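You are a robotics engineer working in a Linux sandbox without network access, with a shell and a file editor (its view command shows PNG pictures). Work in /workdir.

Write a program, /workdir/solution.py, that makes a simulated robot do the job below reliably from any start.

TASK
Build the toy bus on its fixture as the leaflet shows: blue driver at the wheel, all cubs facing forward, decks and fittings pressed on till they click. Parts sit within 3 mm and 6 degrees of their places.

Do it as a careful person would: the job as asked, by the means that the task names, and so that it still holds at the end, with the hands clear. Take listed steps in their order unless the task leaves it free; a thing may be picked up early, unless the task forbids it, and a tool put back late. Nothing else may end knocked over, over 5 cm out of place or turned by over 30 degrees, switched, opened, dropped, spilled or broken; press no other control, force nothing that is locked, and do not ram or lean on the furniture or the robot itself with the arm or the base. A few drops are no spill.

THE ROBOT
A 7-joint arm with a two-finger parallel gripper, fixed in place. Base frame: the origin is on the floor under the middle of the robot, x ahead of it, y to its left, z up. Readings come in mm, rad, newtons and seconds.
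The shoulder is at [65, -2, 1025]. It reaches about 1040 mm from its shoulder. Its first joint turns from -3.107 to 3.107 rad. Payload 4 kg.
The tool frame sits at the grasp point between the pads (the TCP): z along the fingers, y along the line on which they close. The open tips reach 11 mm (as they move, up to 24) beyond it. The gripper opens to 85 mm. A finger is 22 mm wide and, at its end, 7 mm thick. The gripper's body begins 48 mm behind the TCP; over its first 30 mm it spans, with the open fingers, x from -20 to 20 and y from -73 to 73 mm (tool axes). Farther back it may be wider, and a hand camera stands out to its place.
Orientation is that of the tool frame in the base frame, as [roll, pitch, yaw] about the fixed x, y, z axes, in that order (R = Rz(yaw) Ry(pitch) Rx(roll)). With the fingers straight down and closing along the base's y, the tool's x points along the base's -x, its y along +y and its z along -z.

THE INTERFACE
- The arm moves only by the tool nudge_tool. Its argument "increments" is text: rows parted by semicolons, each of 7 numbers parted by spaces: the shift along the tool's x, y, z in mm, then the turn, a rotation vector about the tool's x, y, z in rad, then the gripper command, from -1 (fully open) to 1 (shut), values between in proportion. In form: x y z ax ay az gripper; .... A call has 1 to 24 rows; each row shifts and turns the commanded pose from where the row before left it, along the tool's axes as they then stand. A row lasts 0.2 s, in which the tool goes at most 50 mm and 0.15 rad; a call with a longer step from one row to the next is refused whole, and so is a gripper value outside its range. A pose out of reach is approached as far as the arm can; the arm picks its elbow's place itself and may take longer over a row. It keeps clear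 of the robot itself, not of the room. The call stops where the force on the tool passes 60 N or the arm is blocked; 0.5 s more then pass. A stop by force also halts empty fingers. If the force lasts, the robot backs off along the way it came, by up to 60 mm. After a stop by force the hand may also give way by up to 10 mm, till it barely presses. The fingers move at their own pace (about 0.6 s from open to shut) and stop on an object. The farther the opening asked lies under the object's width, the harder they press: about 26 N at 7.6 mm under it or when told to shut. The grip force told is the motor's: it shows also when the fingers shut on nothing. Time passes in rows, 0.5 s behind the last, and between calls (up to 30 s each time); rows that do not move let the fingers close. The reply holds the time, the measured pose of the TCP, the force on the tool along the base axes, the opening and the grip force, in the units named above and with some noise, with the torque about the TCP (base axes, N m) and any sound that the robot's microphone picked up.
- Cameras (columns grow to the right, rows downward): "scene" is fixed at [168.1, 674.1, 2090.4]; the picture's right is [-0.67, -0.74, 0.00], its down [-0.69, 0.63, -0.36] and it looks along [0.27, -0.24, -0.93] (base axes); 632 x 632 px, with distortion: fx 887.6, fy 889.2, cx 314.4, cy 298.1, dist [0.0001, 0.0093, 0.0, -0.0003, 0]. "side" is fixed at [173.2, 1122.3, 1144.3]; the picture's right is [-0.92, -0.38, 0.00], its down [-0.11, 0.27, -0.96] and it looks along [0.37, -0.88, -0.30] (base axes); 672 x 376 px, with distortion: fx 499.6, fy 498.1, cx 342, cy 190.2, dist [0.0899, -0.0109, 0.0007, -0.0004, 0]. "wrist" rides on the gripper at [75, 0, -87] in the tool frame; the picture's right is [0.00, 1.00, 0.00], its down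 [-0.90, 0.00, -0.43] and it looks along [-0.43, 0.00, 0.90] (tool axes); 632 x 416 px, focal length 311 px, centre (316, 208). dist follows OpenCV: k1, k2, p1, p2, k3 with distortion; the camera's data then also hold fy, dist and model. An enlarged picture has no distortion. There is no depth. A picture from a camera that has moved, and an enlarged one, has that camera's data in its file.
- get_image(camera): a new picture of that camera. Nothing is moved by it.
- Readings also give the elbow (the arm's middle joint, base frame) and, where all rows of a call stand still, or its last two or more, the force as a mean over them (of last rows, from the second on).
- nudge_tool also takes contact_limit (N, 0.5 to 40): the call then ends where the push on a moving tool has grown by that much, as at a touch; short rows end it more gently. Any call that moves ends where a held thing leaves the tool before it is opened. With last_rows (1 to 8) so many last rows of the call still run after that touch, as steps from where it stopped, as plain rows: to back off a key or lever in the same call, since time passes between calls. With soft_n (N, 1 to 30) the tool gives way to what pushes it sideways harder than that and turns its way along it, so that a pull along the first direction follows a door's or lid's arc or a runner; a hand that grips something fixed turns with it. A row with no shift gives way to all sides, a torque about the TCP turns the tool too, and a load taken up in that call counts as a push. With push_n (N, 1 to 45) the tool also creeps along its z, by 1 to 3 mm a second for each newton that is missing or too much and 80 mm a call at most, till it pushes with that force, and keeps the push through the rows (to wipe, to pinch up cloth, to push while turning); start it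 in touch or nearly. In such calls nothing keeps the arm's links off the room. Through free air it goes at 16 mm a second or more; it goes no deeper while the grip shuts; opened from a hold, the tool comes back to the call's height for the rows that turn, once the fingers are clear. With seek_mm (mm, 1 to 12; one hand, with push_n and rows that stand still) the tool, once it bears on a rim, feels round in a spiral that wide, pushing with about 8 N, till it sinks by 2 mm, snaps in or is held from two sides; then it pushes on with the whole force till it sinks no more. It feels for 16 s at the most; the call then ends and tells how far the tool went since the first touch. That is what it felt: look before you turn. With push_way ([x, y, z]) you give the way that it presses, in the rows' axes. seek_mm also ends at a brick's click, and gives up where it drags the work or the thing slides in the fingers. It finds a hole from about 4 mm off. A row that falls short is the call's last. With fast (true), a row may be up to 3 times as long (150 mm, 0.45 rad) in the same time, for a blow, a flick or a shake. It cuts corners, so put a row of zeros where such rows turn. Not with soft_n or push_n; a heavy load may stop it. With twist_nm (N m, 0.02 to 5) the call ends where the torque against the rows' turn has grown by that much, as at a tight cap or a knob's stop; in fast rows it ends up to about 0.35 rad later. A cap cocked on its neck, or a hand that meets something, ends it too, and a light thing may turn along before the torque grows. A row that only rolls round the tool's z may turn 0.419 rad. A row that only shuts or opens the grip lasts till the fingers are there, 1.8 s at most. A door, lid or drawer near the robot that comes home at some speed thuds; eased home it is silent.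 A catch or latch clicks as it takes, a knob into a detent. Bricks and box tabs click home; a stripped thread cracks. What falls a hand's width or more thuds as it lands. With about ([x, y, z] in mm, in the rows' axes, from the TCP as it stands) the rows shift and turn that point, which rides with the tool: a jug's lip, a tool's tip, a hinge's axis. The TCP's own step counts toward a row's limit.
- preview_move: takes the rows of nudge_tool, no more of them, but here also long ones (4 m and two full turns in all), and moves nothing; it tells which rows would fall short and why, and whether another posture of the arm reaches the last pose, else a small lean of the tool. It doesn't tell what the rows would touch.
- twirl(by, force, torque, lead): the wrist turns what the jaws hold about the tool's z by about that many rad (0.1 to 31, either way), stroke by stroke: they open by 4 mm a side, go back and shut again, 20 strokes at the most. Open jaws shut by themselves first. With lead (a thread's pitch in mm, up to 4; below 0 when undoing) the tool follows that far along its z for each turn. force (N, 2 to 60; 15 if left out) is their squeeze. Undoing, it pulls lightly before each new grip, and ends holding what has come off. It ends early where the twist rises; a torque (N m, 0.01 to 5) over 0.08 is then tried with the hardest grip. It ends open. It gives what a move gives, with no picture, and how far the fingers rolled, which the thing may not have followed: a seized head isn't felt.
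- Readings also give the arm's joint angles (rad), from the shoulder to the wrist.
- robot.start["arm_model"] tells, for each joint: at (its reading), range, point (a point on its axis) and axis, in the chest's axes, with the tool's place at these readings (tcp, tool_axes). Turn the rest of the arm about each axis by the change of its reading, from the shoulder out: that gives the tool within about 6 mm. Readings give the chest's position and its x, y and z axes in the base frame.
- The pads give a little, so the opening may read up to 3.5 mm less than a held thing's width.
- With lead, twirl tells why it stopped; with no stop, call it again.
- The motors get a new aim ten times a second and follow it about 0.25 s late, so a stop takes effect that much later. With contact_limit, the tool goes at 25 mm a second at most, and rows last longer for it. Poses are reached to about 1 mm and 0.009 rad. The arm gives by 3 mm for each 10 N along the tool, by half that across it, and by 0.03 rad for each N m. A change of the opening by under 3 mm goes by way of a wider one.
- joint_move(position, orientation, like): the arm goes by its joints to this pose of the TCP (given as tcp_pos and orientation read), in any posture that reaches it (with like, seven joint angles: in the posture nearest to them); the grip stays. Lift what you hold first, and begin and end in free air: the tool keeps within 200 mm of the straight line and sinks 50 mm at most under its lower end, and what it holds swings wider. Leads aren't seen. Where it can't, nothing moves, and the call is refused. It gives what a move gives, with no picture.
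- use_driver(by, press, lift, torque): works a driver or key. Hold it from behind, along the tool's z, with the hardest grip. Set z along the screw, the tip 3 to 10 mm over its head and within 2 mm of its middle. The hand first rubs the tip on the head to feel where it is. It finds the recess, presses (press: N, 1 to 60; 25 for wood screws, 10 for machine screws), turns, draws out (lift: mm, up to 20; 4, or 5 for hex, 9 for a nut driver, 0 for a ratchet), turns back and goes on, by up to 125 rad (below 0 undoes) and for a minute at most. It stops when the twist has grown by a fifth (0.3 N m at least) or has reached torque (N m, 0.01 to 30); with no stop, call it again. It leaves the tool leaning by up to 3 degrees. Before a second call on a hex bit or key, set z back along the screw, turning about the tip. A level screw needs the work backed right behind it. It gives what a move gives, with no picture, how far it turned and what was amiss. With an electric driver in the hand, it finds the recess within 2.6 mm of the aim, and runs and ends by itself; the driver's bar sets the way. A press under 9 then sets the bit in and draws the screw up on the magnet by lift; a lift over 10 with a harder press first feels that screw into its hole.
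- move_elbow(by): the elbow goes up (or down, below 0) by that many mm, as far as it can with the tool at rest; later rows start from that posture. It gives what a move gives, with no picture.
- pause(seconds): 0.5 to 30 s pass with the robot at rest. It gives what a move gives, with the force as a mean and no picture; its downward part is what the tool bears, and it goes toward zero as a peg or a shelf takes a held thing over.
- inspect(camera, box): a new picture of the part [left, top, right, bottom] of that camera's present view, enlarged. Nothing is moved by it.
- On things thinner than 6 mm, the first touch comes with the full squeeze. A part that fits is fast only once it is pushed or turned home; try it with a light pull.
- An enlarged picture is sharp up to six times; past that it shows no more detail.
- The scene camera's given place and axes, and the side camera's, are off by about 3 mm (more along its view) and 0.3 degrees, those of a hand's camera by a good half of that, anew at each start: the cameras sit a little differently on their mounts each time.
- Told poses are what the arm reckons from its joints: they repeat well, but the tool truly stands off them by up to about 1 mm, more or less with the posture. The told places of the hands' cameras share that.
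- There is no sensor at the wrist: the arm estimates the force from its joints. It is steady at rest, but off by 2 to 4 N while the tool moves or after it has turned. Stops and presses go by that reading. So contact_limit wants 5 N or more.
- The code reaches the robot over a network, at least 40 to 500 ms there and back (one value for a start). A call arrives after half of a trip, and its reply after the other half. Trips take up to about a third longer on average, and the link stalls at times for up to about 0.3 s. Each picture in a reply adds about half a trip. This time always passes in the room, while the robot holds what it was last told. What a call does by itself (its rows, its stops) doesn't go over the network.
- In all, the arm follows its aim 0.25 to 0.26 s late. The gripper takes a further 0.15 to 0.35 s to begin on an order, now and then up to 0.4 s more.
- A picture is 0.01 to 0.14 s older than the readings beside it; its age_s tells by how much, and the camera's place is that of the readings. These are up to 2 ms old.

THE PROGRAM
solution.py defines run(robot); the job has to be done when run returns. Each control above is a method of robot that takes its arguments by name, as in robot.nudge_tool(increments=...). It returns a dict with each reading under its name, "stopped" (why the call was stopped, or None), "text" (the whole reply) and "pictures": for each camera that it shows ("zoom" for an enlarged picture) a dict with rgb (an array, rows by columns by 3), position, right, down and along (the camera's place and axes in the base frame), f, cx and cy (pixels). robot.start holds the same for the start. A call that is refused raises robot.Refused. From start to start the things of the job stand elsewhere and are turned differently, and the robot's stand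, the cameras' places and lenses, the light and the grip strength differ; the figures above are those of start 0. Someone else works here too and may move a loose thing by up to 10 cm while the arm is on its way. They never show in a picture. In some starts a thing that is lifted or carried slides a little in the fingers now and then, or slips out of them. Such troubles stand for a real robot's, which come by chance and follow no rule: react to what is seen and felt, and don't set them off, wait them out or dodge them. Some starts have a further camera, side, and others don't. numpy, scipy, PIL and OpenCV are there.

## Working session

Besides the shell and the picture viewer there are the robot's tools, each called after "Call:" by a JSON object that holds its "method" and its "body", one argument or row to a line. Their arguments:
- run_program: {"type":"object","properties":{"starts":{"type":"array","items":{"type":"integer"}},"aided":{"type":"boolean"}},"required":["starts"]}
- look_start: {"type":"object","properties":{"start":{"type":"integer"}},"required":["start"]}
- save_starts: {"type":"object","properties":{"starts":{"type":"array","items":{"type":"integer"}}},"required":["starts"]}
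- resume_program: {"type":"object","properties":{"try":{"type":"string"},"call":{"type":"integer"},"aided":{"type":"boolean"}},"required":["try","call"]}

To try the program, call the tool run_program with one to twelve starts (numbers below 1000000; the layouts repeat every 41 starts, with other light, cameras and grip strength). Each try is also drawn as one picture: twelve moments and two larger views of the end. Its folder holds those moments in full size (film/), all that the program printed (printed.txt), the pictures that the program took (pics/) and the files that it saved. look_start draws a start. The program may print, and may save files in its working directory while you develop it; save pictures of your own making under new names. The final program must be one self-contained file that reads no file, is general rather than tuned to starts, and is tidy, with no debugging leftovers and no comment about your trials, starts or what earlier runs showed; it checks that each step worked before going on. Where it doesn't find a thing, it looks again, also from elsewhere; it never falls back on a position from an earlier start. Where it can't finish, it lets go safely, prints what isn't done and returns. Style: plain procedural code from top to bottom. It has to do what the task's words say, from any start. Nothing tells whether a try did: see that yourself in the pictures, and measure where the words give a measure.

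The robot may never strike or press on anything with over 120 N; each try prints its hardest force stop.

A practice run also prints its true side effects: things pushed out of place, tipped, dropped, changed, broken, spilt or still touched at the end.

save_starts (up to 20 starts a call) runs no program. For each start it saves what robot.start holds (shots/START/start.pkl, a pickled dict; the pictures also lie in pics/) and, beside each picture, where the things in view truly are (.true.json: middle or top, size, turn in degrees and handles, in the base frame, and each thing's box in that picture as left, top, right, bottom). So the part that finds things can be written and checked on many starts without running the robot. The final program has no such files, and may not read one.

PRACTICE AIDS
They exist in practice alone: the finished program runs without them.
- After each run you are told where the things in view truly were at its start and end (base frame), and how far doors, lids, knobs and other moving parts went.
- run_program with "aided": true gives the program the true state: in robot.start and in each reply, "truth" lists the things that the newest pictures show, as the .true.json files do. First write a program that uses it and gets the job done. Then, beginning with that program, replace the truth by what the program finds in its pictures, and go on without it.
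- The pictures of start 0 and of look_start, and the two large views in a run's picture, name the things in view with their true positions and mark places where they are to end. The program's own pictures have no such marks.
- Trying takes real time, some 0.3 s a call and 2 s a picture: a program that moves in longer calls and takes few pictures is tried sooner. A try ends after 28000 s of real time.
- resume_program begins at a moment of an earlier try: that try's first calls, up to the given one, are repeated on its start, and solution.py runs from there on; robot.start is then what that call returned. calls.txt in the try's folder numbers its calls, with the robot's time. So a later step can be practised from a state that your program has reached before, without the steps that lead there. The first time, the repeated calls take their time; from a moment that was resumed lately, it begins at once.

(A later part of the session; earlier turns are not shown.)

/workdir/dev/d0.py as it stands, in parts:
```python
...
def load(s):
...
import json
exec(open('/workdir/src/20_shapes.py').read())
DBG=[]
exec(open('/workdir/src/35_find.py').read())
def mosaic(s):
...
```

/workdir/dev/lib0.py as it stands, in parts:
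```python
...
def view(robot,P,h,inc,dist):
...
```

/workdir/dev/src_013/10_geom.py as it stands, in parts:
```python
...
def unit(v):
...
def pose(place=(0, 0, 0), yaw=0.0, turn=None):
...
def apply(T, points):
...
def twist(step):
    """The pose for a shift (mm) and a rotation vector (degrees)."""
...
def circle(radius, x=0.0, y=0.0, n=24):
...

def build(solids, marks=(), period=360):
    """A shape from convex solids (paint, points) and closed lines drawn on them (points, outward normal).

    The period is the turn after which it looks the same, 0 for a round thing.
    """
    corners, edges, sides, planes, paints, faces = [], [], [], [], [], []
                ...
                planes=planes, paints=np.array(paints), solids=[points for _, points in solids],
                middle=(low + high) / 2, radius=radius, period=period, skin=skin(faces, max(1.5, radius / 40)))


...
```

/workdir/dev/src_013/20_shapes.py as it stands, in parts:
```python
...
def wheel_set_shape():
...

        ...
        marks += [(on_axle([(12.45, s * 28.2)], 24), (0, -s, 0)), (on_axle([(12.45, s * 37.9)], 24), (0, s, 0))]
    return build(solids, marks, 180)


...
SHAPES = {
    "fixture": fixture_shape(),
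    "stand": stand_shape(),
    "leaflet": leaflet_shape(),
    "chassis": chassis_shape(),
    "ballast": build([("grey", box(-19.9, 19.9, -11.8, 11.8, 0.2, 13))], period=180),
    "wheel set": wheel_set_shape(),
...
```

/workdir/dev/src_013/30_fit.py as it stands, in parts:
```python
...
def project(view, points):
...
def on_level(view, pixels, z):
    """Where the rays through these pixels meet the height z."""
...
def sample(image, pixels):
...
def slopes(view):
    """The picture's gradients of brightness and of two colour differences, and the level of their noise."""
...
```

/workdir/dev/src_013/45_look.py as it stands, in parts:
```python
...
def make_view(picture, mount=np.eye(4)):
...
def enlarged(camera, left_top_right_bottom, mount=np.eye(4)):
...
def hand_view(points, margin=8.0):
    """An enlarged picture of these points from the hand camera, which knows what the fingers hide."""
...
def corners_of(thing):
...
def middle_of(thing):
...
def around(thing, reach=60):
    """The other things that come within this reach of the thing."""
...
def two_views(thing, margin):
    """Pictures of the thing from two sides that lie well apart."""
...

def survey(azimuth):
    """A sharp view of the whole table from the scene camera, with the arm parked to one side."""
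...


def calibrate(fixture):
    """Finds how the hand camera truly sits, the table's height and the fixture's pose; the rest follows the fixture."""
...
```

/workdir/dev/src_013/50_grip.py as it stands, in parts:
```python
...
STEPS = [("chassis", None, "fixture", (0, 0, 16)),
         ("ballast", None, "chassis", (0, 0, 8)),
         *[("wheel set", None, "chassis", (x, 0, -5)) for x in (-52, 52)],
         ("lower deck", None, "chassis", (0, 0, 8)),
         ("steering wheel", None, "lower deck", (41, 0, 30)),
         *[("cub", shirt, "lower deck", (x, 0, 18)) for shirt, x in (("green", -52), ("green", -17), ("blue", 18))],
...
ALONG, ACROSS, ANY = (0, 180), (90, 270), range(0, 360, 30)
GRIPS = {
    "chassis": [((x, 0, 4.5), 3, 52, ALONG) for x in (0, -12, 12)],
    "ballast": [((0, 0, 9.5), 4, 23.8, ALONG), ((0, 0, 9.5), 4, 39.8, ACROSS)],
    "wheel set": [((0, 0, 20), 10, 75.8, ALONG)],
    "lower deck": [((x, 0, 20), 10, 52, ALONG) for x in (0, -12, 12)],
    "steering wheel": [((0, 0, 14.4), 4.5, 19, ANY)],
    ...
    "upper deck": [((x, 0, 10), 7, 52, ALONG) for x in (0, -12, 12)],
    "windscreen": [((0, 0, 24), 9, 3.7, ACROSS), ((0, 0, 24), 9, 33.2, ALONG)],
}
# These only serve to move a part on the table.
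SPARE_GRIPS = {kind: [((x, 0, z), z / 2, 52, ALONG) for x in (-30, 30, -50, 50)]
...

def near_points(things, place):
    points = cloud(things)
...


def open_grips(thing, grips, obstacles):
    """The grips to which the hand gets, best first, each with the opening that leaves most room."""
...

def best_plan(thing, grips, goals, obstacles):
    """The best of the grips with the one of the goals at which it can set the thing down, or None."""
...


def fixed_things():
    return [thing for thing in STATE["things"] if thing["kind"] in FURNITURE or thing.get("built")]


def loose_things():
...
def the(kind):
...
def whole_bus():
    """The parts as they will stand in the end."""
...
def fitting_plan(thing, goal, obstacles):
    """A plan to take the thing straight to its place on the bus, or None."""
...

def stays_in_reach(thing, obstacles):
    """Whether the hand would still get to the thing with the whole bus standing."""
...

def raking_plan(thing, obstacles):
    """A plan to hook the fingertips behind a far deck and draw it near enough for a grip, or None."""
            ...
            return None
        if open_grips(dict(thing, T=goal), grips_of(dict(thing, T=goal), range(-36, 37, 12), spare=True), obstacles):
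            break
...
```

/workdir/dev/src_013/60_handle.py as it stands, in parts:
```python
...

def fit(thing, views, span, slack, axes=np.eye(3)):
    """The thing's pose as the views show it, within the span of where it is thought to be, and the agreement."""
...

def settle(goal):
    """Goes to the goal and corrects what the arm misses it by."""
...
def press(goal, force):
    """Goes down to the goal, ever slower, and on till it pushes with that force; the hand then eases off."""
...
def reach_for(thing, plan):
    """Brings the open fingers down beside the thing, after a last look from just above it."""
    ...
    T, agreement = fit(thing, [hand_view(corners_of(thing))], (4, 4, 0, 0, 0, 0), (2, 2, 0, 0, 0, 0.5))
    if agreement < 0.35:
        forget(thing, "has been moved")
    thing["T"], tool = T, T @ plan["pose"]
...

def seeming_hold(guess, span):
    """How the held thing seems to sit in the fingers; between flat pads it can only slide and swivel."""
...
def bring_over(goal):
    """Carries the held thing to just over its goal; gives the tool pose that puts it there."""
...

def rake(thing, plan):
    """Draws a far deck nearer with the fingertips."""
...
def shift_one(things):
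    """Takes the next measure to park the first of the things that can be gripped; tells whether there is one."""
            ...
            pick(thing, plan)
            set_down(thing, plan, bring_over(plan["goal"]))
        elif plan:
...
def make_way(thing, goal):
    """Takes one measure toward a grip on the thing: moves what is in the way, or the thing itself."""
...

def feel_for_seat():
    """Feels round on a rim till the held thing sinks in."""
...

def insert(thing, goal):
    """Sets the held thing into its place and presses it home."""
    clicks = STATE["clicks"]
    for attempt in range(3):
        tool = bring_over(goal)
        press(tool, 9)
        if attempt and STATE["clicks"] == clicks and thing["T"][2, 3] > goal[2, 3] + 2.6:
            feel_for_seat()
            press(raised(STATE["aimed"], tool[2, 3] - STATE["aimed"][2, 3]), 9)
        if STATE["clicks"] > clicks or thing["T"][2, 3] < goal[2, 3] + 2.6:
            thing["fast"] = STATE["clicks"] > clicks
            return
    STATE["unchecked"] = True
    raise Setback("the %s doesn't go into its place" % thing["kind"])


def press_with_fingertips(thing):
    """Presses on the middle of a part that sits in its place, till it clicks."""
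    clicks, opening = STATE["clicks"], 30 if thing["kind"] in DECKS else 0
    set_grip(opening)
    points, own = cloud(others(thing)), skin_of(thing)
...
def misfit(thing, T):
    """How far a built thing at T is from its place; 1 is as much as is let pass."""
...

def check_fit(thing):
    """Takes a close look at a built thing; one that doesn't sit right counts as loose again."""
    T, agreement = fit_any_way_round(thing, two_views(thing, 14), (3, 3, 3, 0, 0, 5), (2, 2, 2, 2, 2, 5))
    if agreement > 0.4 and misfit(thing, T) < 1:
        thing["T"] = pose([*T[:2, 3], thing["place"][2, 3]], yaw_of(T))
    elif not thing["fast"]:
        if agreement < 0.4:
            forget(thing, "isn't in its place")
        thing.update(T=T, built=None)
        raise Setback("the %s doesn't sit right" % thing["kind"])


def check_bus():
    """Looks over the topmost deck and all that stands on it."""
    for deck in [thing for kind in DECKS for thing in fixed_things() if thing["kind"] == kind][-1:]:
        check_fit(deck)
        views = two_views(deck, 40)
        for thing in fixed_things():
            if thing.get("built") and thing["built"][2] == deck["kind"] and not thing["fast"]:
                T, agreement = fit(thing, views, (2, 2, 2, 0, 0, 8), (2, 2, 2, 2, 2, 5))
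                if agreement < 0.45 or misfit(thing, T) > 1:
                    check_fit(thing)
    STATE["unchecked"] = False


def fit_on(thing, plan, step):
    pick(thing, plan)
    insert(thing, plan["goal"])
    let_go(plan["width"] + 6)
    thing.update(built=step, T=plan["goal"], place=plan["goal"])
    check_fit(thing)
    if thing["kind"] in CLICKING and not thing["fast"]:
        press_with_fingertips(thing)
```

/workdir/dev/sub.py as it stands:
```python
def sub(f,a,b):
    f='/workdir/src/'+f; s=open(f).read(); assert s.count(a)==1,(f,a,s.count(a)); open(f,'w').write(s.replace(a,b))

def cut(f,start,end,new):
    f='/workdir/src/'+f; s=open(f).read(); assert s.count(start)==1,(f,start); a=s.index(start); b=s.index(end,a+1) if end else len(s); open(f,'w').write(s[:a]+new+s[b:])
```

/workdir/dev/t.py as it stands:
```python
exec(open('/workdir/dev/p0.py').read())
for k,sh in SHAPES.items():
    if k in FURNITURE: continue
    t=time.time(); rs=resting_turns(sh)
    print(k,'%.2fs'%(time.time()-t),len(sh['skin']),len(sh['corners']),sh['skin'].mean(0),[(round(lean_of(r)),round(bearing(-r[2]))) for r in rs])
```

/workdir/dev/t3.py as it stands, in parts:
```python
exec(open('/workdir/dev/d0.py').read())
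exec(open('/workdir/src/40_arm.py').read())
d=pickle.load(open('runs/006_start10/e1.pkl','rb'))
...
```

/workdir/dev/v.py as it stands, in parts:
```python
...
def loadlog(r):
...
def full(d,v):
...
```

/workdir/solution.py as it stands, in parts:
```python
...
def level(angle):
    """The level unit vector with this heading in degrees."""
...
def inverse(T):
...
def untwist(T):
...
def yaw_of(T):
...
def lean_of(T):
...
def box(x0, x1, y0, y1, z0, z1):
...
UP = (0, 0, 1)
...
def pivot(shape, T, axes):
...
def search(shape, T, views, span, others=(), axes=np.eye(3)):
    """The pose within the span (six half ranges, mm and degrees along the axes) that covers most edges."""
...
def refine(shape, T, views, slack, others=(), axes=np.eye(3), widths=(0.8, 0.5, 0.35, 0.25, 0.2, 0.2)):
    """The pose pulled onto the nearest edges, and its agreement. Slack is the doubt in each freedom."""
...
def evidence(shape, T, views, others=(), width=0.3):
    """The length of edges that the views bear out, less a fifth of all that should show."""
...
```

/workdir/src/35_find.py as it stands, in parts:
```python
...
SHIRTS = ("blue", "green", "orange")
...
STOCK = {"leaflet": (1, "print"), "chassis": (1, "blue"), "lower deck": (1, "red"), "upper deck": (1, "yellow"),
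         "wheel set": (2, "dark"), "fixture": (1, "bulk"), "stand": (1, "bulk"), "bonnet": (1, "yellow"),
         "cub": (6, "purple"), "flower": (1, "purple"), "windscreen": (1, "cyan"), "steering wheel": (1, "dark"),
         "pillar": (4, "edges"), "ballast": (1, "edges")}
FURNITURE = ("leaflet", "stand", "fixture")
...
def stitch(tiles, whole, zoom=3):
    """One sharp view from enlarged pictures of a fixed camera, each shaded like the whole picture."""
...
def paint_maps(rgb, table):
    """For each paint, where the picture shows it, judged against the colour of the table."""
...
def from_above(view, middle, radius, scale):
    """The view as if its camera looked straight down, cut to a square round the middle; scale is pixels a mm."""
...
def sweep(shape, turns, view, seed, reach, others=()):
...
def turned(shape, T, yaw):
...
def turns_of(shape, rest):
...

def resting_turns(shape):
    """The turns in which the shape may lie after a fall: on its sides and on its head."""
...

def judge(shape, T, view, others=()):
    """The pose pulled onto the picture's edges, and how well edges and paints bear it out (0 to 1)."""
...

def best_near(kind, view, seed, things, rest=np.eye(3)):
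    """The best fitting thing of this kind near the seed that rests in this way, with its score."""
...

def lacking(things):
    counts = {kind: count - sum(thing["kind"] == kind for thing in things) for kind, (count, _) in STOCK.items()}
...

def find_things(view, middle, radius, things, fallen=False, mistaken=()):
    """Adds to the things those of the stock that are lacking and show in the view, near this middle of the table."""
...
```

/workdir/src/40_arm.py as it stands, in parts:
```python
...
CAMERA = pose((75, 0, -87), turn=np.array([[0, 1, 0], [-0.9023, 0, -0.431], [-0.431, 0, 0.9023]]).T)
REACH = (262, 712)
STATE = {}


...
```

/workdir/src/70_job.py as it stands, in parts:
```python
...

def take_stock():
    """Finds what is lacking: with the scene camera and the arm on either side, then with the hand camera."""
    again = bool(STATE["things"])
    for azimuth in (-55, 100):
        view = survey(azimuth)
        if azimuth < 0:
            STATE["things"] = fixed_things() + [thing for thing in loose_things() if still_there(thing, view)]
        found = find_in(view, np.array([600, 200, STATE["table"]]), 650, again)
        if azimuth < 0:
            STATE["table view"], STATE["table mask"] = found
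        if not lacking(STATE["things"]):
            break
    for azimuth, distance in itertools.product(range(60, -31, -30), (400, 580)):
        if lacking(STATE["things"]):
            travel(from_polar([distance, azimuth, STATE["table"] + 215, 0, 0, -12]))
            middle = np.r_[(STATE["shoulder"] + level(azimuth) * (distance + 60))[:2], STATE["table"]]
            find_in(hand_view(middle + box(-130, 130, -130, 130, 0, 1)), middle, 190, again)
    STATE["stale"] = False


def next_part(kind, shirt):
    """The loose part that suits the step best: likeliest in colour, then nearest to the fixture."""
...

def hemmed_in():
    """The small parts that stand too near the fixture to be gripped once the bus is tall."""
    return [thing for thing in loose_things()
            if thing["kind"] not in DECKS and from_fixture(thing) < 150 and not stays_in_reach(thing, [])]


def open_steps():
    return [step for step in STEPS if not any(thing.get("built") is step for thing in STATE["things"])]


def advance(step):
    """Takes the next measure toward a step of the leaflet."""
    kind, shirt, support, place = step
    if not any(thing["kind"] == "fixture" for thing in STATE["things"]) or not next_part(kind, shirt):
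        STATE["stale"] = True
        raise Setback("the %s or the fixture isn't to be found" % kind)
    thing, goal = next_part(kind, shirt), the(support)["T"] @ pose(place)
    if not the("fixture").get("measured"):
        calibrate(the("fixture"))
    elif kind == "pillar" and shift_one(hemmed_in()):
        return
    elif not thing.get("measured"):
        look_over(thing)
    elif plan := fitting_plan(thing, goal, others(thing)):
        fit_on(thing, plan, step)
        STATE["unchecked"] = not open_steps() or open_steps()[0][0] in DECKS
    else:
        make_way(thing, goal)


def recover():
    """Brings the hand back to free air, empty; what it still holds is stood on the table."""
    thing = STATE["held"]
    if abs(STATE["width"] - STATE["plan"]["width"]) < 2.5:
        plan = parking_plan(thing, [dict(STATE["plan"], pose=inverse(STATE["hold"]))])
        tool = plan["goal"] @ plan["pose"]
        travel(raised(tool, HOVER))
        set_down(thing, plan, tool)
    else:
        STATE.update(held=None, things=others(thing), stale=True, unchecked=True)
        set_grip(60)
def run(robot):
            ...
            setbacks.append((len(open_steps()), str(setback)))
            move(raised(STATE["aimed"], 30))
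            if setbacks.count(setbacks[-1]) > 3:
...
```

```bash
cd /workdir && cat > dev/t1.py <<'E'
exec(open('/workdir/dev/sub.py').read())
sub('10_geom.py','def build(solids, marks=(), period=360):','def build(solids, marks=(), period=360, roll=360):')
sub('10_geom.py','''    The period is the turn after which it looks the same, 0 for a round thing.
''','''    It looks the same after a turn by the period about its z (0 for a round thing), or by the roll about its y.
''')
sub('10_geom.py','''radius=radius, period=period, skin=skin(faces, max(1.5, radius / 40)))''','''radius=radius, period=period, roll=roll,
                skin=skin(faces, max(1.5, radius / 40)))''')
sub('20_shapes.py','return build(solids, marks, 180)','return build(solids, marks, period=180, roll=1)')
sub('20_shapes.py','0.2, 13))], period=180)','0.2, 13))], period=180, roll=180)')
cut('35_find.py','def resting_turns(','def judge(','''def righted(shape, T):
    """The most upright of the poses that look the same as T."""
    rolls = np.arange(0, 360, shape["roll"])
    roll = rolls[np.argmax(T[2, 2] * np.cos(np.radians(rolls)) + T[2, 0] * np.sin(np.radians(rolls)))]
    return T @ pose(shape["middle"]) @ twist([0, 0, 0, 0, roll, 0]) @ pose(-shape["middle"])


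def resting_turns(shape):
    """The turns in which the shape may rest: upright, on its sides and on its head."""
    turns = [np.eye(3)]
    for yaw, lean in [(yaw, 85) for yaw in range(0, shape["period"] or 1, 90)] + [(45, 160)]:
        T = pose(turn=Rotation.from_euler("zy", [yaw, lean], degrees=True).as_matrix())
        turn = righted(shape, come_to_rest(shape, T, lambda points: 0, [0.2] * 9 + [0.1, 0.05, 0.02, 0.01]))[:3, :3]
        ups = [apply(pose(yaw=spin), turn[2]) for spin in range(0, 360, shape["period"] or 10)]
        if (np.array(ups) @ np.array(turns)[:, 2].T).max() < 0.8:
            turns.append(turn)
    return turns


''')
cut('35_find.py','def best_near(','def lacking(','''def best_near(kind, view, seed, things, rest=np.eye(3), ground=None):
    """The best fitting thing of this kind near the seed that rests in this way; with a ground, also on other things."""
    shape = SHAPES[kind]
    turns = turns_of(shape, rest)
    near = as_blockers(thing for thing in things if np.linalg.norm(thing["T"][:3, 3] - seed) < 200)
    if kind == "leaflet":
        turns = [turn for turn in turns if turn[:, 0] @ unit(seed * [1, 1, 0]) > 0.5]
        for reach in (200, 120):
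            seed = np.r_[apply(sweep(shape, turns, view, seed, reach)[0], shape["middle"])[:2], seed[2]]
    guesses = sweep(shape, turns, view, seed, min(0.8 * shape["radius"] + 6, 80), near if kind == "stand" else ())
    judged = sorted((judge(shape, T, view, near) for T in guesses), key=lambda pair: -pair[1])
    if shape["period"] == 360 and kind != "leaflet":
        judged.append(judge(shape, turned(shape, judged[0][0], 180), view, near))
    found = [thing for T, score in judged if not clashes(thing := dict(kind=kind, T=T, score=score), things)]
    for T in guesses if ground else ():
        middle = apply(T, shape["middle"])
        rise = apply(come_to_rest(shape, T, ground), shape["middle"])[2] - middle[2]
        if abs(rise) > 2:
            T = pose(on_level(view, project(view, middle), middle[2] + rise) - middle) @ T
            T, score = judge(shape, come_to_rest(shape, T, ground), view, near)
            found.append(dict(kind=kind, T=T, score=score))
    return max(found, key=lambda thing: thing["score"], default=dict(score=0))


def changes(view, before):
    """The view with a map of what has changed (0 to 1) since the earlier one in the place of its picture."""
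    now, then = (np.log(cv2.GaussianBlur(one["rgb"].astype(np.float32), (0, 0), 1) + 25) for one in (view, before))
    change = np.linalg.norm(now - then - np.median(now - then, (0, 1)), axis=2)
    least = max(0.12, 4 * np.median(change))
    return dict(view, rgb=np.clip(change / least - 1, 0, 1).astype(np.float32))


''')
cut('35_find.py','def find_things(',None,'''def find_fallen(kind, view, ray, things, changed):
    """The best fitting thing of this kind, in any posture, at about the place that the ray from the camera meets."""
    shape, ground = SHAPES[kind], relief(things, ray[-1, 2])
    met = ray[np.argmax(ground(ray) >= ray[:, 2])]
    seed = np.r_[on_level(view, project(view, met), met[2] + shape["middle"][2])[:2], met[2]]
    best = dict(score=0)
    for rest in resting_turns(shape):
        thing = best_near(kind, view, seed, things, rest, ground if changed else None)
        if thing["score"] and changed:
            share = sample(changed["rgb"], project(changed, skin_of(thing))[None]).mean()
            thing["score"] *= 0.6 + 0.6 * share if lies_on_table(thing, ray[-1, 2]) else 1.2 * share
        best = max(best, thing, key=lambda thing: thing["score"])
        if best["score"] > 0.7:
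            break
    return best


def lies_on_table(thing, table):
    return apply(thing["T"], SHAPES[thing["kind"]]["corners"])[:, 2].min() < table + 4.5


def find_things(view, middle, radius, things, fallen=False, mistaken=()):
    """Adds to the things those of the stock that are lacking and show in the view, near this middle of the table."""
    top = from_above(view, middle, radius, 0.8)
    plain, table = table_top(top)
    bare = spread(top["rgb"] * plain[..., None], 50) + 0.01 * np.median(top["rgb"][plain], 0)
    view["bare"] = dict(top, rgb=(bare / (spread(plain, 50)[..., None] + 0.01)).astype(np.float32))
    signs = paint_maps(top["rgb"], view["bare"]["rgb"])
    gx, gy, noise = slopes(top)
    edges = np.sqrt((gx ** 2 + gy ** 2).sum(2)) > 4 * noise
    signs.update(edges=edges, bulk=~plain, dark=signs["black"] & edges,
                 print=edges * spread(signs["white"], 8) * (top["seen"] & ~table & (distance_transform_edt(~table) < 200)))
    changed, free = view.get("changes"), table.astype(np.float32)
    fresh = free * from_above(changed, middle, radius, 0.8)["rgb"] if changed else 0 * free
    for thing in things:
        blot(free, top, thing)

    def accept(thing):
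        things.append(thing)
        blot(free, top, thing)
        blot(fresh, top, thing)

    def worth(thing):
        return thing["score"] - 0.1 * sum(one["kind"] == thing["kind"] and clashes(thing, [one]) for one in mistaken)

    for kind, count in lacking(things).items():
        shape, untried, doubtful = SHAPES[kind], np.ones_like(free), []
        for _ in range(count + (2 + 2 * fallen if shape["radius"] > 40 else 10)):
            shown = np.maximum(signs[STOCK[kind][1]] * (1 if kind == "leaflet" else free), fresh)
            density = (spread(shown, 0.35 * shape["radius"]) - spread(shown, 1.2 * shape["radius"])) * untried
            y, x = np.unravel_index(density.argmax(), density.shape)
            if density[y, x] < 0.01 or kind not in lacking(things):
                break
            cv2.circle(untried, (int(x), int(y)), int(0.55 * shape["radius"]), 0, -1)
            if fallen and kind not in FURNITURE:
                ray = np.array([on_level(top, (x, y), middle[2] + rise) for rise in range(150, -1, -2)])
                thing = find_fallen(kind, view, ray, things, changed)
            else:
                seed = on_level(top, (x, y), middle[2] + shape["middle"][2])
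                thing = best_near(kind, view, np.r_[seed[:2], middle[2] + 3 * (kind == "wheel set")], things)
            if thing["score"] > 0.3 and worth(thing) > 0.6:
                accept(thing)
            elif thing["score"] > 0.3:
                doubtful.append(thing)
                cv2.circle(untried, np.int32(project(top, apply(thing["T"], shape["middle"]))), int(shape["radius"]), 0, -1)
        for thing in sorted(doubtful, key=worth, reverse=True):
            if kind in lacking(things) and worth(thing) > 0.25 and not clashes(thing, [one for one in things if one["kind"] == kind or not fallen]):
                accept(thing)
    return top, table


''')
E
python3 dev/t1.py; python3 dev/t.py
```

```text
chassis 0.01s 4851 228 [-1.51 -0.12  5.21] [(0, -180), (90, -90), (90, 90), (180, -112)]
ballast 0.00s 1590 8 [-0.02 -0.09  6.6 ] [(0, -180), (90, -180), (90, -90)]
wheel set 0.01s 4196 404 [-0.02 -0.   20.01] [(0, -180), (90, -90)]
lower deck 0.01s 5941 360 [-0.26 -0.05 15.73] [(0, -180), (90, 0), (90, -90), (90, -180), (90, 90), (180, -112)]
steering wheel 0.00s 630 312 [0.01 0.   9.05] [(0, -180), (76, 0), (180, 135)]
cub 0.01s 1968 956 [ 0.26  0.   20.76] [(0, -180), (87, 0), (86, -83), (90, -180), (86, 83)]
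bonnet 0.01s 1995 60 [-1.39  0.    7.92] [(0, -180), (90, 0), (90, -90), (90, -180), (90, 90), (156, -45)]
flower 0.00s 654 348 [ 0.03 -0.08  8.83] [(0, -180), (80, -18), (180, -163)]
pillar 0.00s 1229 240 [ 0.02  0.01 22.16] [(0, -180), (90, 0)]
upper deck 0.01s 5974 300 [-0.05  0.17  8.24] [(0, -180), (90, 0), (90, -90), (90, -180), (90, 90), (180, -112)]
windscreen 0.00s 1220 16 [-0.04 -0.01 13.85] [(0, -180), (96, 0), (90, -90)]
```

```bash
cd /workdir && cat > dev/t1.py <<'E'
exec(open('/workdir/dev/sub.py').read())
sub('50_grip.py','''[((0, 0, 24), 9, 3.7, ACROSS), ((0, 0, 24), 9, 33.2, ALONG)],''','''[((0, 0, 24), 9, 33.2, ALONG)],''')
cut('50_grip.py','# These only serve','def near_points(','''# The points at which a part may be pinched only to move it.
PINCHES = {kind: [point for point, *_ in ways[:1]] for kind, ways in GRIPS.items()}
PINCHES.update({kind: [(x, 0, z) for x in (0, -25, 25, -50, 50)]
                for kind, z in (("chassis", 4.5), ("lower deck", 18), ("upper deck", 9))})
PINCHES.update({"ballast": [(0, 0, 6.6)], "wheel set": [(0, y, 20) for y in (0, -33, 33)],
                "steering wheel": [(0, 0, 14.4), (0, 0, 7), (0, 0, 1)], "flower": [(0, 0, 12), (0, 0, 4)],
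                "cub": [(0, 0, 28.7), (0, 0, 19), (0, 0, 9)], "pillar": [(0, 0, 34), (0, 0, 22), (0, 0, 6)]})
ROUND = ("steering wheel", "cub", "flower", "pillar")
DECKS = ("chassis", "lower deck", "upper deck")
CLICKING = ("lower deck", "steering wheel", "bonnet", "flower", "pillar", "upper deck")
HOVER = 32


def grips_of(thing, tilts):
    """Tool poses in an upright thing's frame, tilted about the closing line and kept off its foot."""
    for rank, (point, depth, width, headings) in enumerate(GRIPS[thing["kind"]]):
        for heading, tilt in itertools.product(headings, tilts):
            G = aim(point, heading, level(heading + 90) * tilt) @ pose((0, 0, depth - tip_reach(width)))
            back = max(1.2 - hand_bottom(G, width), 0) / -G[2, 2]
            if back < depth + 11 * abs(np.sin(np.radians(tilt))):
                yield dict(pose=G @ pose((0, 0, -back)), width=width, cost=0.6 * rank + abs(tilt) / 12 + back / 3)


def pinch(thing, tips):
    """The grip with the fingertips at this pose, or None if the pads wouldn't close well on the thing there."""
    shape, tips = SHAPES[thing["kind"]], inverse(thing["T"]) @ tips
    local = apply(inverse(tips), shape["skin"])
    local = local[(np.abs(local[:, 0]) < 11) & (np.abs(local[:, 2] + 19) < 19)]
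    if len(local) < 10:
        return None
    a, b = (local[np.abs(local[:, 1] - y) < 0.7].mean(0) for y in (local[:, 1].min(), local[:, 1].max()))
    width, margin = np.ptp(local[:, 1]), min(11 - max(abs(a[0]), abs(b[0])), -max(a[2], b[2]))
    skew, lever = np.linalg.norm((a - b)[::2]), np.linalg.norm(apply(tips, (a + b) / 2) - shape["middle"])
    if width > 78 or margin < 1.8 or skew > 6:
        return None
    return dict(pose=tips @ pose((0, (a[1] + b[1]) / 2, -tip_reach(width))), width=width,
                cost=0.8 * max(5 - margin, 0) + skew / 3 + lever / 25)


def spare_grips(thing):
    """Tool poses in the thing's frame that serve to move it, however it lies."""
    turn, lines = thing["T"][:3, :3], np.eye(3)
    if thing["kind"] in ROUND:
        lines = [UP, unit(np.cross(turn[2], UP))] if abs(turn[2, 2]) < 0.9 else [level(yaw) for yaw in ANY[:6]]
    lines = [side * turn @ line for line in lines for side in (-1, 1) if abs(turn[2] @ line) < 0.6]
    for y, tilt in itertools.product(lines, range(-56, 57, 8)):
        z = Rotation.from_rotvec(y * tilt, degrees=True).apply(unit(y * y[2] - UP))
        for point, depth in itertools.product(PINCHES[thing["kind"]], (3, 8)):
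            tips = pose(apply(thing["T"], point) + depth * z, turn=np.c_[np.cross(y, z), y, z])
            lacks = STATE["table"] + 1.2 - hand_bottom(tips @ pose((0, 0, -tip_reach(30))), 30)
            for lift in (max(lacks, 0), lacks + 6)[:1 + (lacks > -3)]:
                grip = pinch(thing, raised(tips, lift))
                if grip and z[2] < -0.5 and hand_bottom(thing["T"] @ grip["pose"], grip["width"]) > STATE["table"] + 0.6:
                    yield dict(grip, cost=grip["cost"] + (tilt / 30) ** 2)


def grips_for_rest(grips, rest):
    """Those of the grips with which the thing can be set down in this pose; on its side it may fall a little."""
    found = []
    for grip in grips:
        tool = rest @ grip["pose"]
        fall = max(0.8 - hand_bottom(tool, grip["width"]), 0)
        if tool[2, 2] < -0.53 and abs(tool[2, 1]) < 0.27 and fall < (7 if lean_of(rest) > 20 else 1):
            found.append(dict(grip, fall=fall, cost=grip["cost"] + ((180 - lean_of(tool)) / 30) ** 2 + fall / 2))
    return sorted(found, key=lambda grip: grip["cost"])


def rests_of(thing):
    """Poses on the level z = 0 in which to set the thing down: upright, else as it lies, else on another side."""
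    shape = SHAPES[thing["kind"]]
    turns = [thing["T"][:3, :3]] + [rest @ pose(yaw=yaw)[:3, :3] for rest in resting_turns(shape)
                                    for yaw in (ANY if thing["kind"] in ROUND else (0, 180))]
    yield np.eye(4)
    for turn in turns:
        rest = come_to_rest(shape, pose(-turn @ shape["middle"], turn=turn), lambda points: 0, (0.1, 0.1, 0.03, 0))
        if 60 < lean_of(rest) < 120:
            yield rest


''')
cut('50_grip.py','def best_plan(','def fixed_things(','''def best_plan(thing, grips, goals, obstacles, least=1.0):
    """The best of the grips with the one of the goals at which it can set the thing down, or None."""
    plans = []
    for grip, goal in itertools.product(grips, goals):
        tool = goal @ grip["pose"]
        if in_reach(tool) and in_reach(raised(tool, HOVER + 8)):
            roll, first_roll = polar(tool)[3], polar(thing["T"] @ grip["pose"])[3]
            plans.append(dict(grip, goal=goal, cost=grip["cost"] + (abs(roll) + abs(first_roll)) / 300))
    points, best = near_points(obstacles if plans else [], goals[0][:3, 3]), None
    for plan in sorted(plans, key=lambda plan: plan["cost"]):
        if best and best["cost"] <= plan["cost"]:
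            break
        room = min(clearance(plan["goal"] @ plan["pose"], plan["width"] + slack, points) for slack in (0, 6))
        plan["cost"] += max(4 - room, 0)
        if room > least and (not best or plan["cost"] < best["cost"]):
            best = plan
    return best


''')
cut('50_grip.py','def stays_in_reach(','def raking_plan(','''def stands(thing):
    return lean_of(thing["T"]) < 4 and lies_on_table(thing, STATE["table"])


def next_grips(thing):
    """The grips with which the thing would be taken from the table: to its place, or to stand it up."""
    if stands(thing):
        return list(grips_of(thing, range(-24, 25, 12)))
    return grips_for_rest(spare_grips(thing), np.eye(4))[:20]


def stays_in_reach(thing, grips, obstacles):
    """Whether the hand would still get to the thing with the whole bus standing."""
    return any(grip["room"] > 3.5 for grip in open_grips(thing, grips, obstacles + whole_bus()))


def table_room(thing, poses):
    """How much bare table there would be round the thing in each of these poses."""
    top, bare = STATE["table view"], STATE["bare table"].astype(np.uint8)
    for other in others(thing):
        blot(bare, top, other)
    room = np.pad(distance_transform_edt(bare)[1:-1, 1:-1], 1).astype(np.float32) / 0.8
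    footprints = np.array([apply(T, SHAPES[thing["kind"]]["skin"][::25]) for T in poses])
    footprints[..., 2] = STATE["table"]
    return sample(room, project(top, footprints)).min(1)


def parking_plan(thing, grips):
    """A plan to set the thing on a free and handy spot of the table with one of the grips, or None."""
    spots = [np.r_[(STATE["shoulder"] + level(azimuth) * distance)[:2], STATE["table"]]
             for azimuth in range(-60, 91, 4) for distance in range(350, 640, 25)]
    for rest in rests_of(thing):
        usable = grips_for_rest(grips, rest)[:12]
        later = next_grips(dict(thing, T=pose(spots[0]) @ rest)) if usable else []
        if not later:
            continue
        goals = [pose(spot, yaw) @ rest for spot in spots for yaw in ANY]
        room = table_room(thing, goals)
        cost = [np.linalg.norm(goal[:3, 3] - thing["T"][:3, 3]) for goal in goals] + 12 * np.maximum(40 - room, 0)
        for k in [k for k in np.argsort(cost) if room[k] > 8][:450]:
            plan = best_plan(thing, usable, [goals[k]], others(thing), 5)
            if plan and stays_in_reach(dict(thing, T=goals[k]), later, others(thing)):
                return dict(plan, goal=raised(plan["goal"], plan["fall"]))
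    return None


def moving_plan(thing, obstacles):
    """A plan to pick the thing up in any way and park it, or None."""
    return parking_plan(thing, open_grips(thing, spare_grips(thing), obstacles))


''')
sub('50_grip.py','''grips_of(dict(thing, T=goal), range(-36, 37, 12), spare=True), obstacles):''','''grips_of(thing, range(-36, 37, 12)), obstacles):''')

cut('45_look.py','def survey(','def calibrate(','''def glance(azimuth):
    """The scene camera's picture, with the arm parked to one side."""
    travel(from_polar([400, azimuth, STATE["shoulder"][2] + 10, 0, 0, 0]))
    return make_view(STATE["robot"].get_image(camera="scene")["pictures"]["scene"], STATE["scene mount"])


def survey(azimuth):
    """A sharp view of the whole table, which knows what has changed since the last glance from the same side."""
    whole = glance(azimuth)
    size = np.array(whole["rgb"].shape[1::-1])
    corners = [np.array(tile) * (size - 2) / 3 for tile in itertools.product(range(3), repeat=2)]
    view = stitch([enlarged("scene", [*corner, *(corner + (size + 4) / 3)]) for corner in corners], whole)
    if azimuth == ASIDE and "earlier view" in STATE:
        view["changes"] = changes(whole, STATE["earlier view"])
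    return view


''')
sub('40_arm.py','''REACH = (262, 712)
''','''REACH = (262, 712)
ASIDE = -55
''')
sub('35_find.py','''    return top, table
''','''    return top, table & (distance_transform_edt(~plain) < 5)
''')

cut('60_handle.py','def fit(thing','def settle(','''def fit(thing, views, span, slack, axes=np.eye(3), guess=None):
    """The thing's pose as the views show it, within the span of where it is thought to be, and the agreement."""
    shape, near = SHAPES[thing["kind"]], as_blockers(around(thing))
    T = search(shape, thing["T"] if guess is None else guess, views, span, near, axes)
    return refine(shape, T, views, slack, near, axes)


def ranked(thing, fits, views):
    """The fits, those first that the views bear out best."""
    shape, near = SHAPES[thing["kind"]], as_blockers(around(thing))
    return sorted(fits, key=lambda pair: -evidence(shape, pair[0], views, near))


def best_way_round(thing, T, views, slack):
    """The best fit among the pose's turns about the thing's own upright line."""
    shape, near = SHAPES[thing["kind"]], as_blockers(around(thing))
    yaws = range(0, shape["period"] or 1, 15 if thing["kind"] in ROUND else 180)
    return ranked(thing, [refine(shape, turned(shape, T, yaw), views, slack, near) for yaw in yaws], views)[0]


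def strewn(shape, T, span, count, axes=np.eye(3)):
    """Poses strewn within the span round T."""
    frame = pivot(shape, T, axes)
    return [frame @ twist(step) @ inverse(frame) @ T for step in RANDOM.uniform(-1, 1, (count, 6)) * span]


def fit_freely(thing, guesses, views):
    """The best fit in any posture that can be reached from these guesses."""
    shape, ground = SHAPES[thing["kind"]], relief(others(thing), STATE["table"])
    span, slack = np.array([3, 3, 3, 4, 4, 4]), (3, 3, 3, 6, 6, 6)
    fits = ranked(thing, [fit(thing, views, span, slack, guess=T) for T in guesses], views)
    for share, keep in ((1, 3), (0.6, 2), (0.3, 1)):
        starts = [T for best, _ in fits[:keep] for T in strewn(shape, best, share * np.array([6, 6, 12, 15, 15, 15]), 8)]
        starts[::2] = [come_to_rest(shape, T, ground) for T in starts[::2]]
        fits = ranked(thing, fits[:keep] + [fit(thing, views, span, slack, guess=T) for T in starts], views)
        fits[0] = ranked(thing, [fits[0], best_way_round(thing, fits[0][0], views, slack)], views)[0]
    return righted(shape, fits[0][0]), fits[0][1]


def forget(thing, why):
    STATE.update(things=others(thing), stale=True)
    raise Setback("the %s %s" % (thing["kind"], why))


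def look_over(thing):
    """Measures a loose thing and its neighbours with the hand camera."""
    kind, shape, views = thing["kind"], SHAPES[thing["kind"]], two_views(thing, 28)
    slack = (3, 3, 0.1, 0, 0, 8)
    T, agreement = best_way_round(thing, fit(thing, views, (6, 6, 0, 0, 0, 10), slack)[0], views, slack)
    if agreement < 0.45 or not stands(thing):
        seed = np.r_[middle_of(thing)[:2], corners_of(thing)[:, 2].min()]
        found = [best_near(kind, views[0], seed, others(thing), rest) for rest in resting_turns(shape)]
        T, agreement = fit_freely(thing, [T, thing["T"]] + [guess["T"] for guess in found if guess["score"]], views)
        if lean_of(T) < 4 and abs(T[2, 3] - STATE["table"]) < 1.5:
            T, agreement = best_way_round(thing, pose([*T[:2, 3], STATE["table"]], yaw_of(T)), views, slack)
    if agreement < 0.33:
        STATE["mistaken"].append(thing)
        forget(thing, "isn't where it was")
    thing.update(T=T, measured=True)
    if kind == "cub":
        votes = [shirt_votes(T, view, as_blockers(around(thing))) for view in views]
        thing["shirt"] = {name: sum(vote[name] for vote in votes) for name in SHIRTS}
    for other in around(thing, 20):
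        if other["kind"] not in FURNITURE and not other.get("built"):
            T, agreement = fit(other, views, (4, 4, 0, 0, 0, 0), (2, 2, 0, 0, 0, 2))
            if agreement > 0.5:
                other["T"] = T


''')
sub('40_arm.py','''STATE = {}
''','''RANDOM = np.random.default_rng(0)
STATE = {}
''')
sub('60_handle.py','''    if agreement < 0.35:
        forget(thing, "has been moved")''','''    if agreement < 0.28:
        forget(thing, "has been moved")''')
cut('60_handle.py','def seeming_hold(','def rake(','''def holding():
    """Whether something keeps the fingers from closing as far as they are told."""
    return STATE["width"] > 42.5 * (1 - STATE["grip"]) + 2


def fit_in_hand(hold, tries):
    """How the held thing seems to sit in the fingers, and the agreement; it has slid only if that fits far better."""
    thing = STATE["held"]
    shape, view, near = SHAPES[thing["kind"]], hand_view(corners_of(thing)), as_blockers(around(thing))
    start, axes, rolls = view["tool"] @ hold, view["tool"][:3, :3], thing["kind"] in ROUND
    best = refine(shape, start, [view], (3, 0.3, 3, 0, 3, 0), near, axes)
    most = 1.15 * evidence(shape, best[0], [view], near)
    for guess in strewn(shape, raised(start, -2), (4, 0, 6, 0, 12, 30 * rolls), tries, axes):
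        T, agreement = fit(thing, [view], (3, 0, 4, 0, 6, 10 * rolls), (3, 0.3, 3, rolls, 6, 6 * rolls), axes, guess)
        slide = untwist(inverse(pivot(shape, start, axes)) @ T @ inverse(start) @ pivot(shape, start, axes))
        worth = evidence(shape, T, [view], near) * (1 - np.abs(slide) @ [0.01, 0.01, 0.005, 0.003, 0.003, 0.002])
        if worth > most:
            best, most = (T, agreement), worth
    return inverse(view["tool"]) @ best[0], best[1]


def pick(thing, plan):
    """Grips the thing and lifts it; a glance beforehand lets it be found again if it falls."""
    STATE["earlier view"] = glance(ASIDE)
    reach_for(thing, plan)
    set_grip(plan["width"] - 14)
    if not holding() or abs(STATE["width"] - plan["width"]) > (3.5 if stands(thing) else 6):
        set_grip(plan["opening"])
        forget(thing, "isn't between the fingers as it should be")
    missed = untwist(inverse(STATE["tool"]) @ thing["T"] @ plan["pose"]) * [1, 0, 1, 0, 1, 0]
    STATE.update(held=thing, hold=twist(missed) @ inverse(plan["pose"]), plan=dict(plan, goal=thing["T"]))
    STATE["seeming"] = fit_in_hand(STATE["hold"], 0)[0]
    go(raised(STATE["aimed"], 20))


def look_in_hand():
    """Compares the held thing with how it looked before, and allows for what it has slid."""
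    kind, (now, agreement) = STATE["held"]["kind"], fit_in_hand(STATE["seeming"], 24)
    if not holding() or agreement < 0.3:
        raise Setback("the %s can't be made out in the fingers" % kind)
    sights = [unit(apply(T, SHAPES[kind]["corners"]) - CAMERA[:3, 3]) for T in (now, STATE["seeming"])]
    if np.linalg.norm(sights[0] - sights[1], axis=1).mean() > 0.005:
        STATE.update(hold=now @ inverse(STATE["seeming"]) @ STATE["hold"], seeming=now)


def let_go(width):
    STATE["held"] = None
    set_grip(width)
    move(raised(STATE["aimed"], 25))


def set_down(thing, plan):
    """Carries the held thing to the plan's goal, lowers it till it rests and lets it go."""
    tool = plan["goal"] @ inverse(STATE["hold"])
    travel(raised(tool, HOVER))
    press(tool, 6)
    thing.update(T=plan["goal"], measured=False)
    thing.pop("place", None)
    let_go(max(plan["opening"], STATE["width"] + 7))


''')
sub('60_handle.py','''            set_down(thing, plan, bring_over(plan["goal"]))''','''            set_down(thing, plan)''')
cut('60_handle.py','def feel_for_seat(','def press_with_fingertips(','''def insert(thing, goal):
    """Sets the held thing into its place and presses it home; a part that should click is held till it does."""
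    clicks, clicking = STATE["clicks"], thing["kind"] in CLICKING
    for _ in range(2):
        travel(raised(goal @ inverse(STATE["hold"]), HOVER))
        look_in_hand()
        tool = goal @ inverse(STATE["hold"])
        settle(raised(tool, HOVER))
        press(tool, 9)
        seated = thing["T"][2, 3] < goal[2, 3] + 2.6
        if seated and clicking and STATE["clicks"] == clicks:
            press(tool, 16)
        if STATE["clicks"] > clicks or (seated and holding() and not clicking):
            return
    STATE["unchecked"] = True
    raise Setback("the %s doesn't go into its place" % thing["kind"])


''')
sub('60_handle.py','''    clicks, opening = STATE["clicks"], 30 if thing["kind"] in DECKS else 0
''','''    opening = 30 if thing["kind"] in DECKS else 0
''')
sub('60_handle.py','''    thing["fast"] = STATE["clicks"] > clicks
    move(raised''','''    move(raised''')
cut('60_handle.py','def check_fit(',None,'''def check_fit(thing):
    """Takes a close look at a built thing; one that doesn't sit right, and hasn't clicked, counts as loose again."""
    views, slack = two_views(thing, 14), (2, 2, 2, 2, 2, 5)
    T, agreement = best_way_round(thing, fit(thing, views, (3, 3, 3, 0, 0, 5), slack)[0], views, slack)
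    if (agreement < 0.4 or misfit(thing, T) > 1) and thing["kind"] not in CLICKING:
        T, agreement = fit_freely(thing, [T, thing["T"]], views)
    if agreement > 0.3 and misfit(thing, T) < 1:
        thing["T"] = pose([*T[:2, 3], thing["place"][2, 3]], yaw_of(T))
    elif thing["kind"] not in CLICKING:
        STATE["unchecked"] = True
        if agreement < 0.33:
            forget(thing, "isn't in its place")
        thing.update(T=T, built=None)
        raise Setback("the %s doesn't sit right" % thing["kind"])


def check_bus():
    """Looks over the topmost deck and all that stands on it; after a pop, what had clicked is pressed again."""
    for deck in [thing for kind in DECKS for thing in fixed_things() if thing["kind"] == kind][-1:]:
        riders = [thing for thing in fixed_things() if thing.get("built") and thing["built"][2] == deck["kind"]]
        for thing in [deck] + riders:
            if STATE["popped"] and thing["kind"] in CLICKING:
                press_with_fingertips(thing)
        check_fit(deck)
        views = two_views(deck, 40)
        for thing in riders:
            if thing["kind"] not in CLICKING:
                T, agreement = fit(thing, views, (2, 2, 2, 0, 0, 8), (2, 2, 2, 2, 2, 5))
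                if agreement < 0.45 or misfit(thing, T) > 1:
                    check_fit(thing)
    STATE.update(unchecked=False, popped=False)


def fit_on(thing, plan, step):
    pick(thing, plan)
    insert(thing, plan["goal"])
    let_go(STATE["width"] + 6)
    thing.update(built=step, T=plan["goal"], place=plan["goal"])
    check_fit(thing)


''')
cut('70_job.py','def take_stock(','def next_part(','''def take_stock():
    """Finds what is lacking: with the scene camera and the arm on either side, then with the hand camera."""
    again = bool(STATE["things"])
    for azimuth in (ASIDE, 100):
        view = survey(azimuth)
        if azimuth == ASIDE:
            STATE["things"] = fixed_things() + [thing for thing in loose_things() if still_there(thing, view)]
        found = find_in(view, np.array([600, 200, STATE["table"]]), 650, again)
        if azimuth == ASIDE:
            STATE["table view"], STATE["bare table"] = found
        if not lacking(STATE["things"]):
            break
    for azimuth, distance in itertools.product(range(60, -31, -30), (400, 580)):
        if lacking(STATE["things"]):
            travel(from_polar([distance, azimuth, STATE["table"] + 215, 0, 0, -12]))
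            middle = np.r_[(STATE["shoulder"] + level(azimuth) * (distance + 60))[:2], STATE["table"]]
            find_in(hand_view(middle + box(-130, 130, -130, 130, 0, 1)), middle, 190, again)
    STATE["stale"] = False


''')
cut('70_job.py','def hemmed_in(',None,'''def hemmed_in():
    """The small parts that stand too near the fixture to be gripped once the bus is tall."""
    return [thing for thing in loose_things() if thing["kind"] not in DECKS and from_fixture(thing) < 150
            and stands(thing) and not stays_in_reach(thing, next_grips(thing), [])]


def strays():
    """The loose things that have toppled or lie on others, topmost first; not those that are all but in place."""
    things = [thing for thing in loose_things()
              if not stands(thing) and ("place" not in thing or lean_of(inverse(thing["place"]) @ thing["T"]) > 8)]
    return sorted(things, key=lambda thing: -middle_of(thing)[2])


def open_steps():
    return [step for step in STEPS if not any(thing.get("built") is step for thing in STATE["things"])]


def advance(step):
    """Takes the next measure toward a step of the leaflet."""
    kind, shirt, support, place = step
    if not any(thing["kind"] == "fixture" for thing in STATE["things"]) or not next_part(kind, shirt):
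        STATE["stale"] = True
        raise Setback("the %s or the fixture isn't to be found" % kind)
    thing, goal = next_part(kind, shirt), the(support)["T"] @ pose(place)
    if not the("fixture").get("measured"):
        calibrate(the("fixture"))
    elif shift_one(strays()):
        return
    elif STATE["unchecked"]:
        check_bus()
    elif kind == "pillar" and shift_one(hemmed_in()):
        return
    elif not thing.get("measured"):
        look_over(thing)
    elif lean_of(thing["T"]) < 8 and (plan := fitting_plan(thing, goal, others(thing))):
        fit_on(thing, plan, step)
        STATE["unchecked"] = not open_steps() or open_steps()[0][0] in DECKS or STATE["popped"]
    else:
        make_way(thing, goal)


def recover():
    """Empties the hand: what it still holds is parked on the table, or else put back."""
    thing, plan = STATE["held"], STATE["plan"]
    if holding():
        set_down(thing, parking_plan(thing, [dict(plan, pose=inverse(STATE["hold"]))]) or plan)
    else:
        STATE.update(held=None, things=others(thing), stale=True, unchecked=True)
        set_grip(60)


def unwind():
    """Lifts the hand a little and rolls it halfway back to the middle of its range."""
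    move(raised(STATE["aimed"], 40))
    if abs(STATE["joints"][6]) > 2.6 and STATE["tool"][2, 3] > STATE["table"] + 120:
        send([np.array([0, 0, 0, 0, 0, np.degrees(STATE["joints"][6]) / 24])] * 12)


def run(robot):
    begin(robot)
    unwind()
    setbacks = []
    for turn in range(300):
        hopeless = turn > 290 or any(setbacks.count(setback) > 3 for setback in setbacks)
        try:
            if STATE["held"]:
                recover()
            elif hopeless or not (open_steps() or STATE["unchecked"]):
                glance(0)
                break
            elif STATE["stale"]:
                take_stock()
            elif open_steps():
                advance(open_steps()[0])
            else:
                check_bus()
        except (Setback, robot.Refused) as setback:
            print("Setback:", setback)
            setbacks.append((len(open_steps()), str(setback)))
            if setbacks.count(setbacks[-1]) > 6:
                break
            unwind()
    print("Not done: " + ", ".join(step[0] for step in open_steps()) if open_steps() else "The bus is built.")
''')
E
python3 dev/t1.py; dev/mk.sh; python3 -m pyflakes solution.py 2>/dev/null | head
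cat > dev/t.py <<'E'
exec(open('/workdir/dev/v.py').read())
def restore(d,call=None):
    c=max(k for k in d['snaps'] if call is None or k<=call)
    STATE.clear(); STATE.update(d['snaps'][c]); STATE.setdefault('arm lengths',np.array([420.8,314.4])); return c
def plain_of(d):
    fs=sorted(glob.glob(d['dir']+'/pics/*.png'),key=lambda f:int(f.split('/')[-1].split('_')[0]))
    k=[i for i,f in enumerate(fs) if f.endswith('scene.png') and not f.endswith('000_scene.png')][0]
    def view(f,m=np.eye(4)):
        j=json.load(open(f[:-3]+'json')); j['rgb']=cv2.imread(f)[:,:,::-1].copy(); return make_view(j,m)
    v=stitch([view(f) for f in fs[k+1:k+10]],view(fs[k],STATE['scene mount']))
    top=from_above(v,np.array([600,200,STATE['table']]),650,0.8); plain,table=table_top(top)
    STATE['table view'],STATE['bare table']=top,table&(distance_transform_edt(~plain)<5)
open('/workdir/dev/v.py','a').write('')
for r,c in (('013_start9',521),('013_start12',201),('013_start1',571)):
    d=loadlog(r); restore(d,c); plain_of(d)
    e=[e for e in d['log'] if e['views'][-1]['call']==c][0]
    th=[t for t in STATE['things'] if lean_of(t['T'])>30 and t['kind']==e['kind']][0]
    views=[full(d,v) for v in e['views']]
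    t=time.time(); T,a=fit_freely(th,[th['T']],views); print(r,th['kind'],'free fit %.2f'%a,'lean %.0f'%lean_of(T),'bottom',bottom_of(th['kind'],T)-STATE['table'],'%.1fs'%(time.time()-t)); th['T']=T
    t=time.time(); g=list(spare_grips(th)); t1=time.time(); og=open_grips(th,g,others(th)); t2=time.time(); p=parking_plan(th,og)
    print(len(g),len(og),len(grips_for_rest(og,np.eye(4))),'%.1f %.1f %.1f'%(t1-t,t2-t1,time.time()-t2))
    if p: print('pick lean %.0f place lean %.0f goal lean %.0f'%(180-lean_of(T@p['pose']),180-lean_of(p['goal']@p['pose']),lean_of(p['goal'])),p['goal'][:3,3],{k:round(float(p[k]),1) for k in ('width','opening','room','cost','fall')},polar(T@p['pose']),polar(p['goal']@p['pose']))
E
python3 dev/t.py
```

```text
013_start9 cub free fit 0.72 lean 91 bottom -0.08267688639341486 13.4s
505 243 0 0.1 4.8 0.3
pick lean 1 place lean 2 goal lean 89 [517.09 154.81 750.84] {'width': 42.1, 'opening': 54.1, 'room': 5.8, 'cost': -3.9, 'fall': 0.0} [473.14  23.34 765.82  43.01  -0.61  -0.57] [489.93  20.65 765.57 -74.3   -1.09  -1.76]
013_start12 steering wheel free fit 0.56 lean 75 bottom 0.24476222440398487 5.6s
238 91 0 0.1 1.1 0.3
pick lean 15 place lean 14 goal lean 76 [406.84 368.46 746.99] {'width': 15.2, 'opening': 27.2, 'room': 6.0, 'cost': -3.2, 'fall': 0.0} [491.58  36.79 769.58 -83.23   1.8  -15.16] [542.28  40.57 769.31  32.9   11.32   8.14]
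013_start1 cub free fit 0.54 lean 91 bottom 0.06085877756095215 10.6s
502 143 0 0.1 4.6 0.4
pick lean 1 place lean 2 goal lean 89 [653.04  69.07 751.34] {'width': 42.1, 'opening': 54.1, 'room': 5.8, 'cost': -4.0, 'fall': 0.0} [614.88  24.61 766.38 -44.38  -0.5    0.49] [578.52   7.06 766.03  63.18   1.71   0.57]
```

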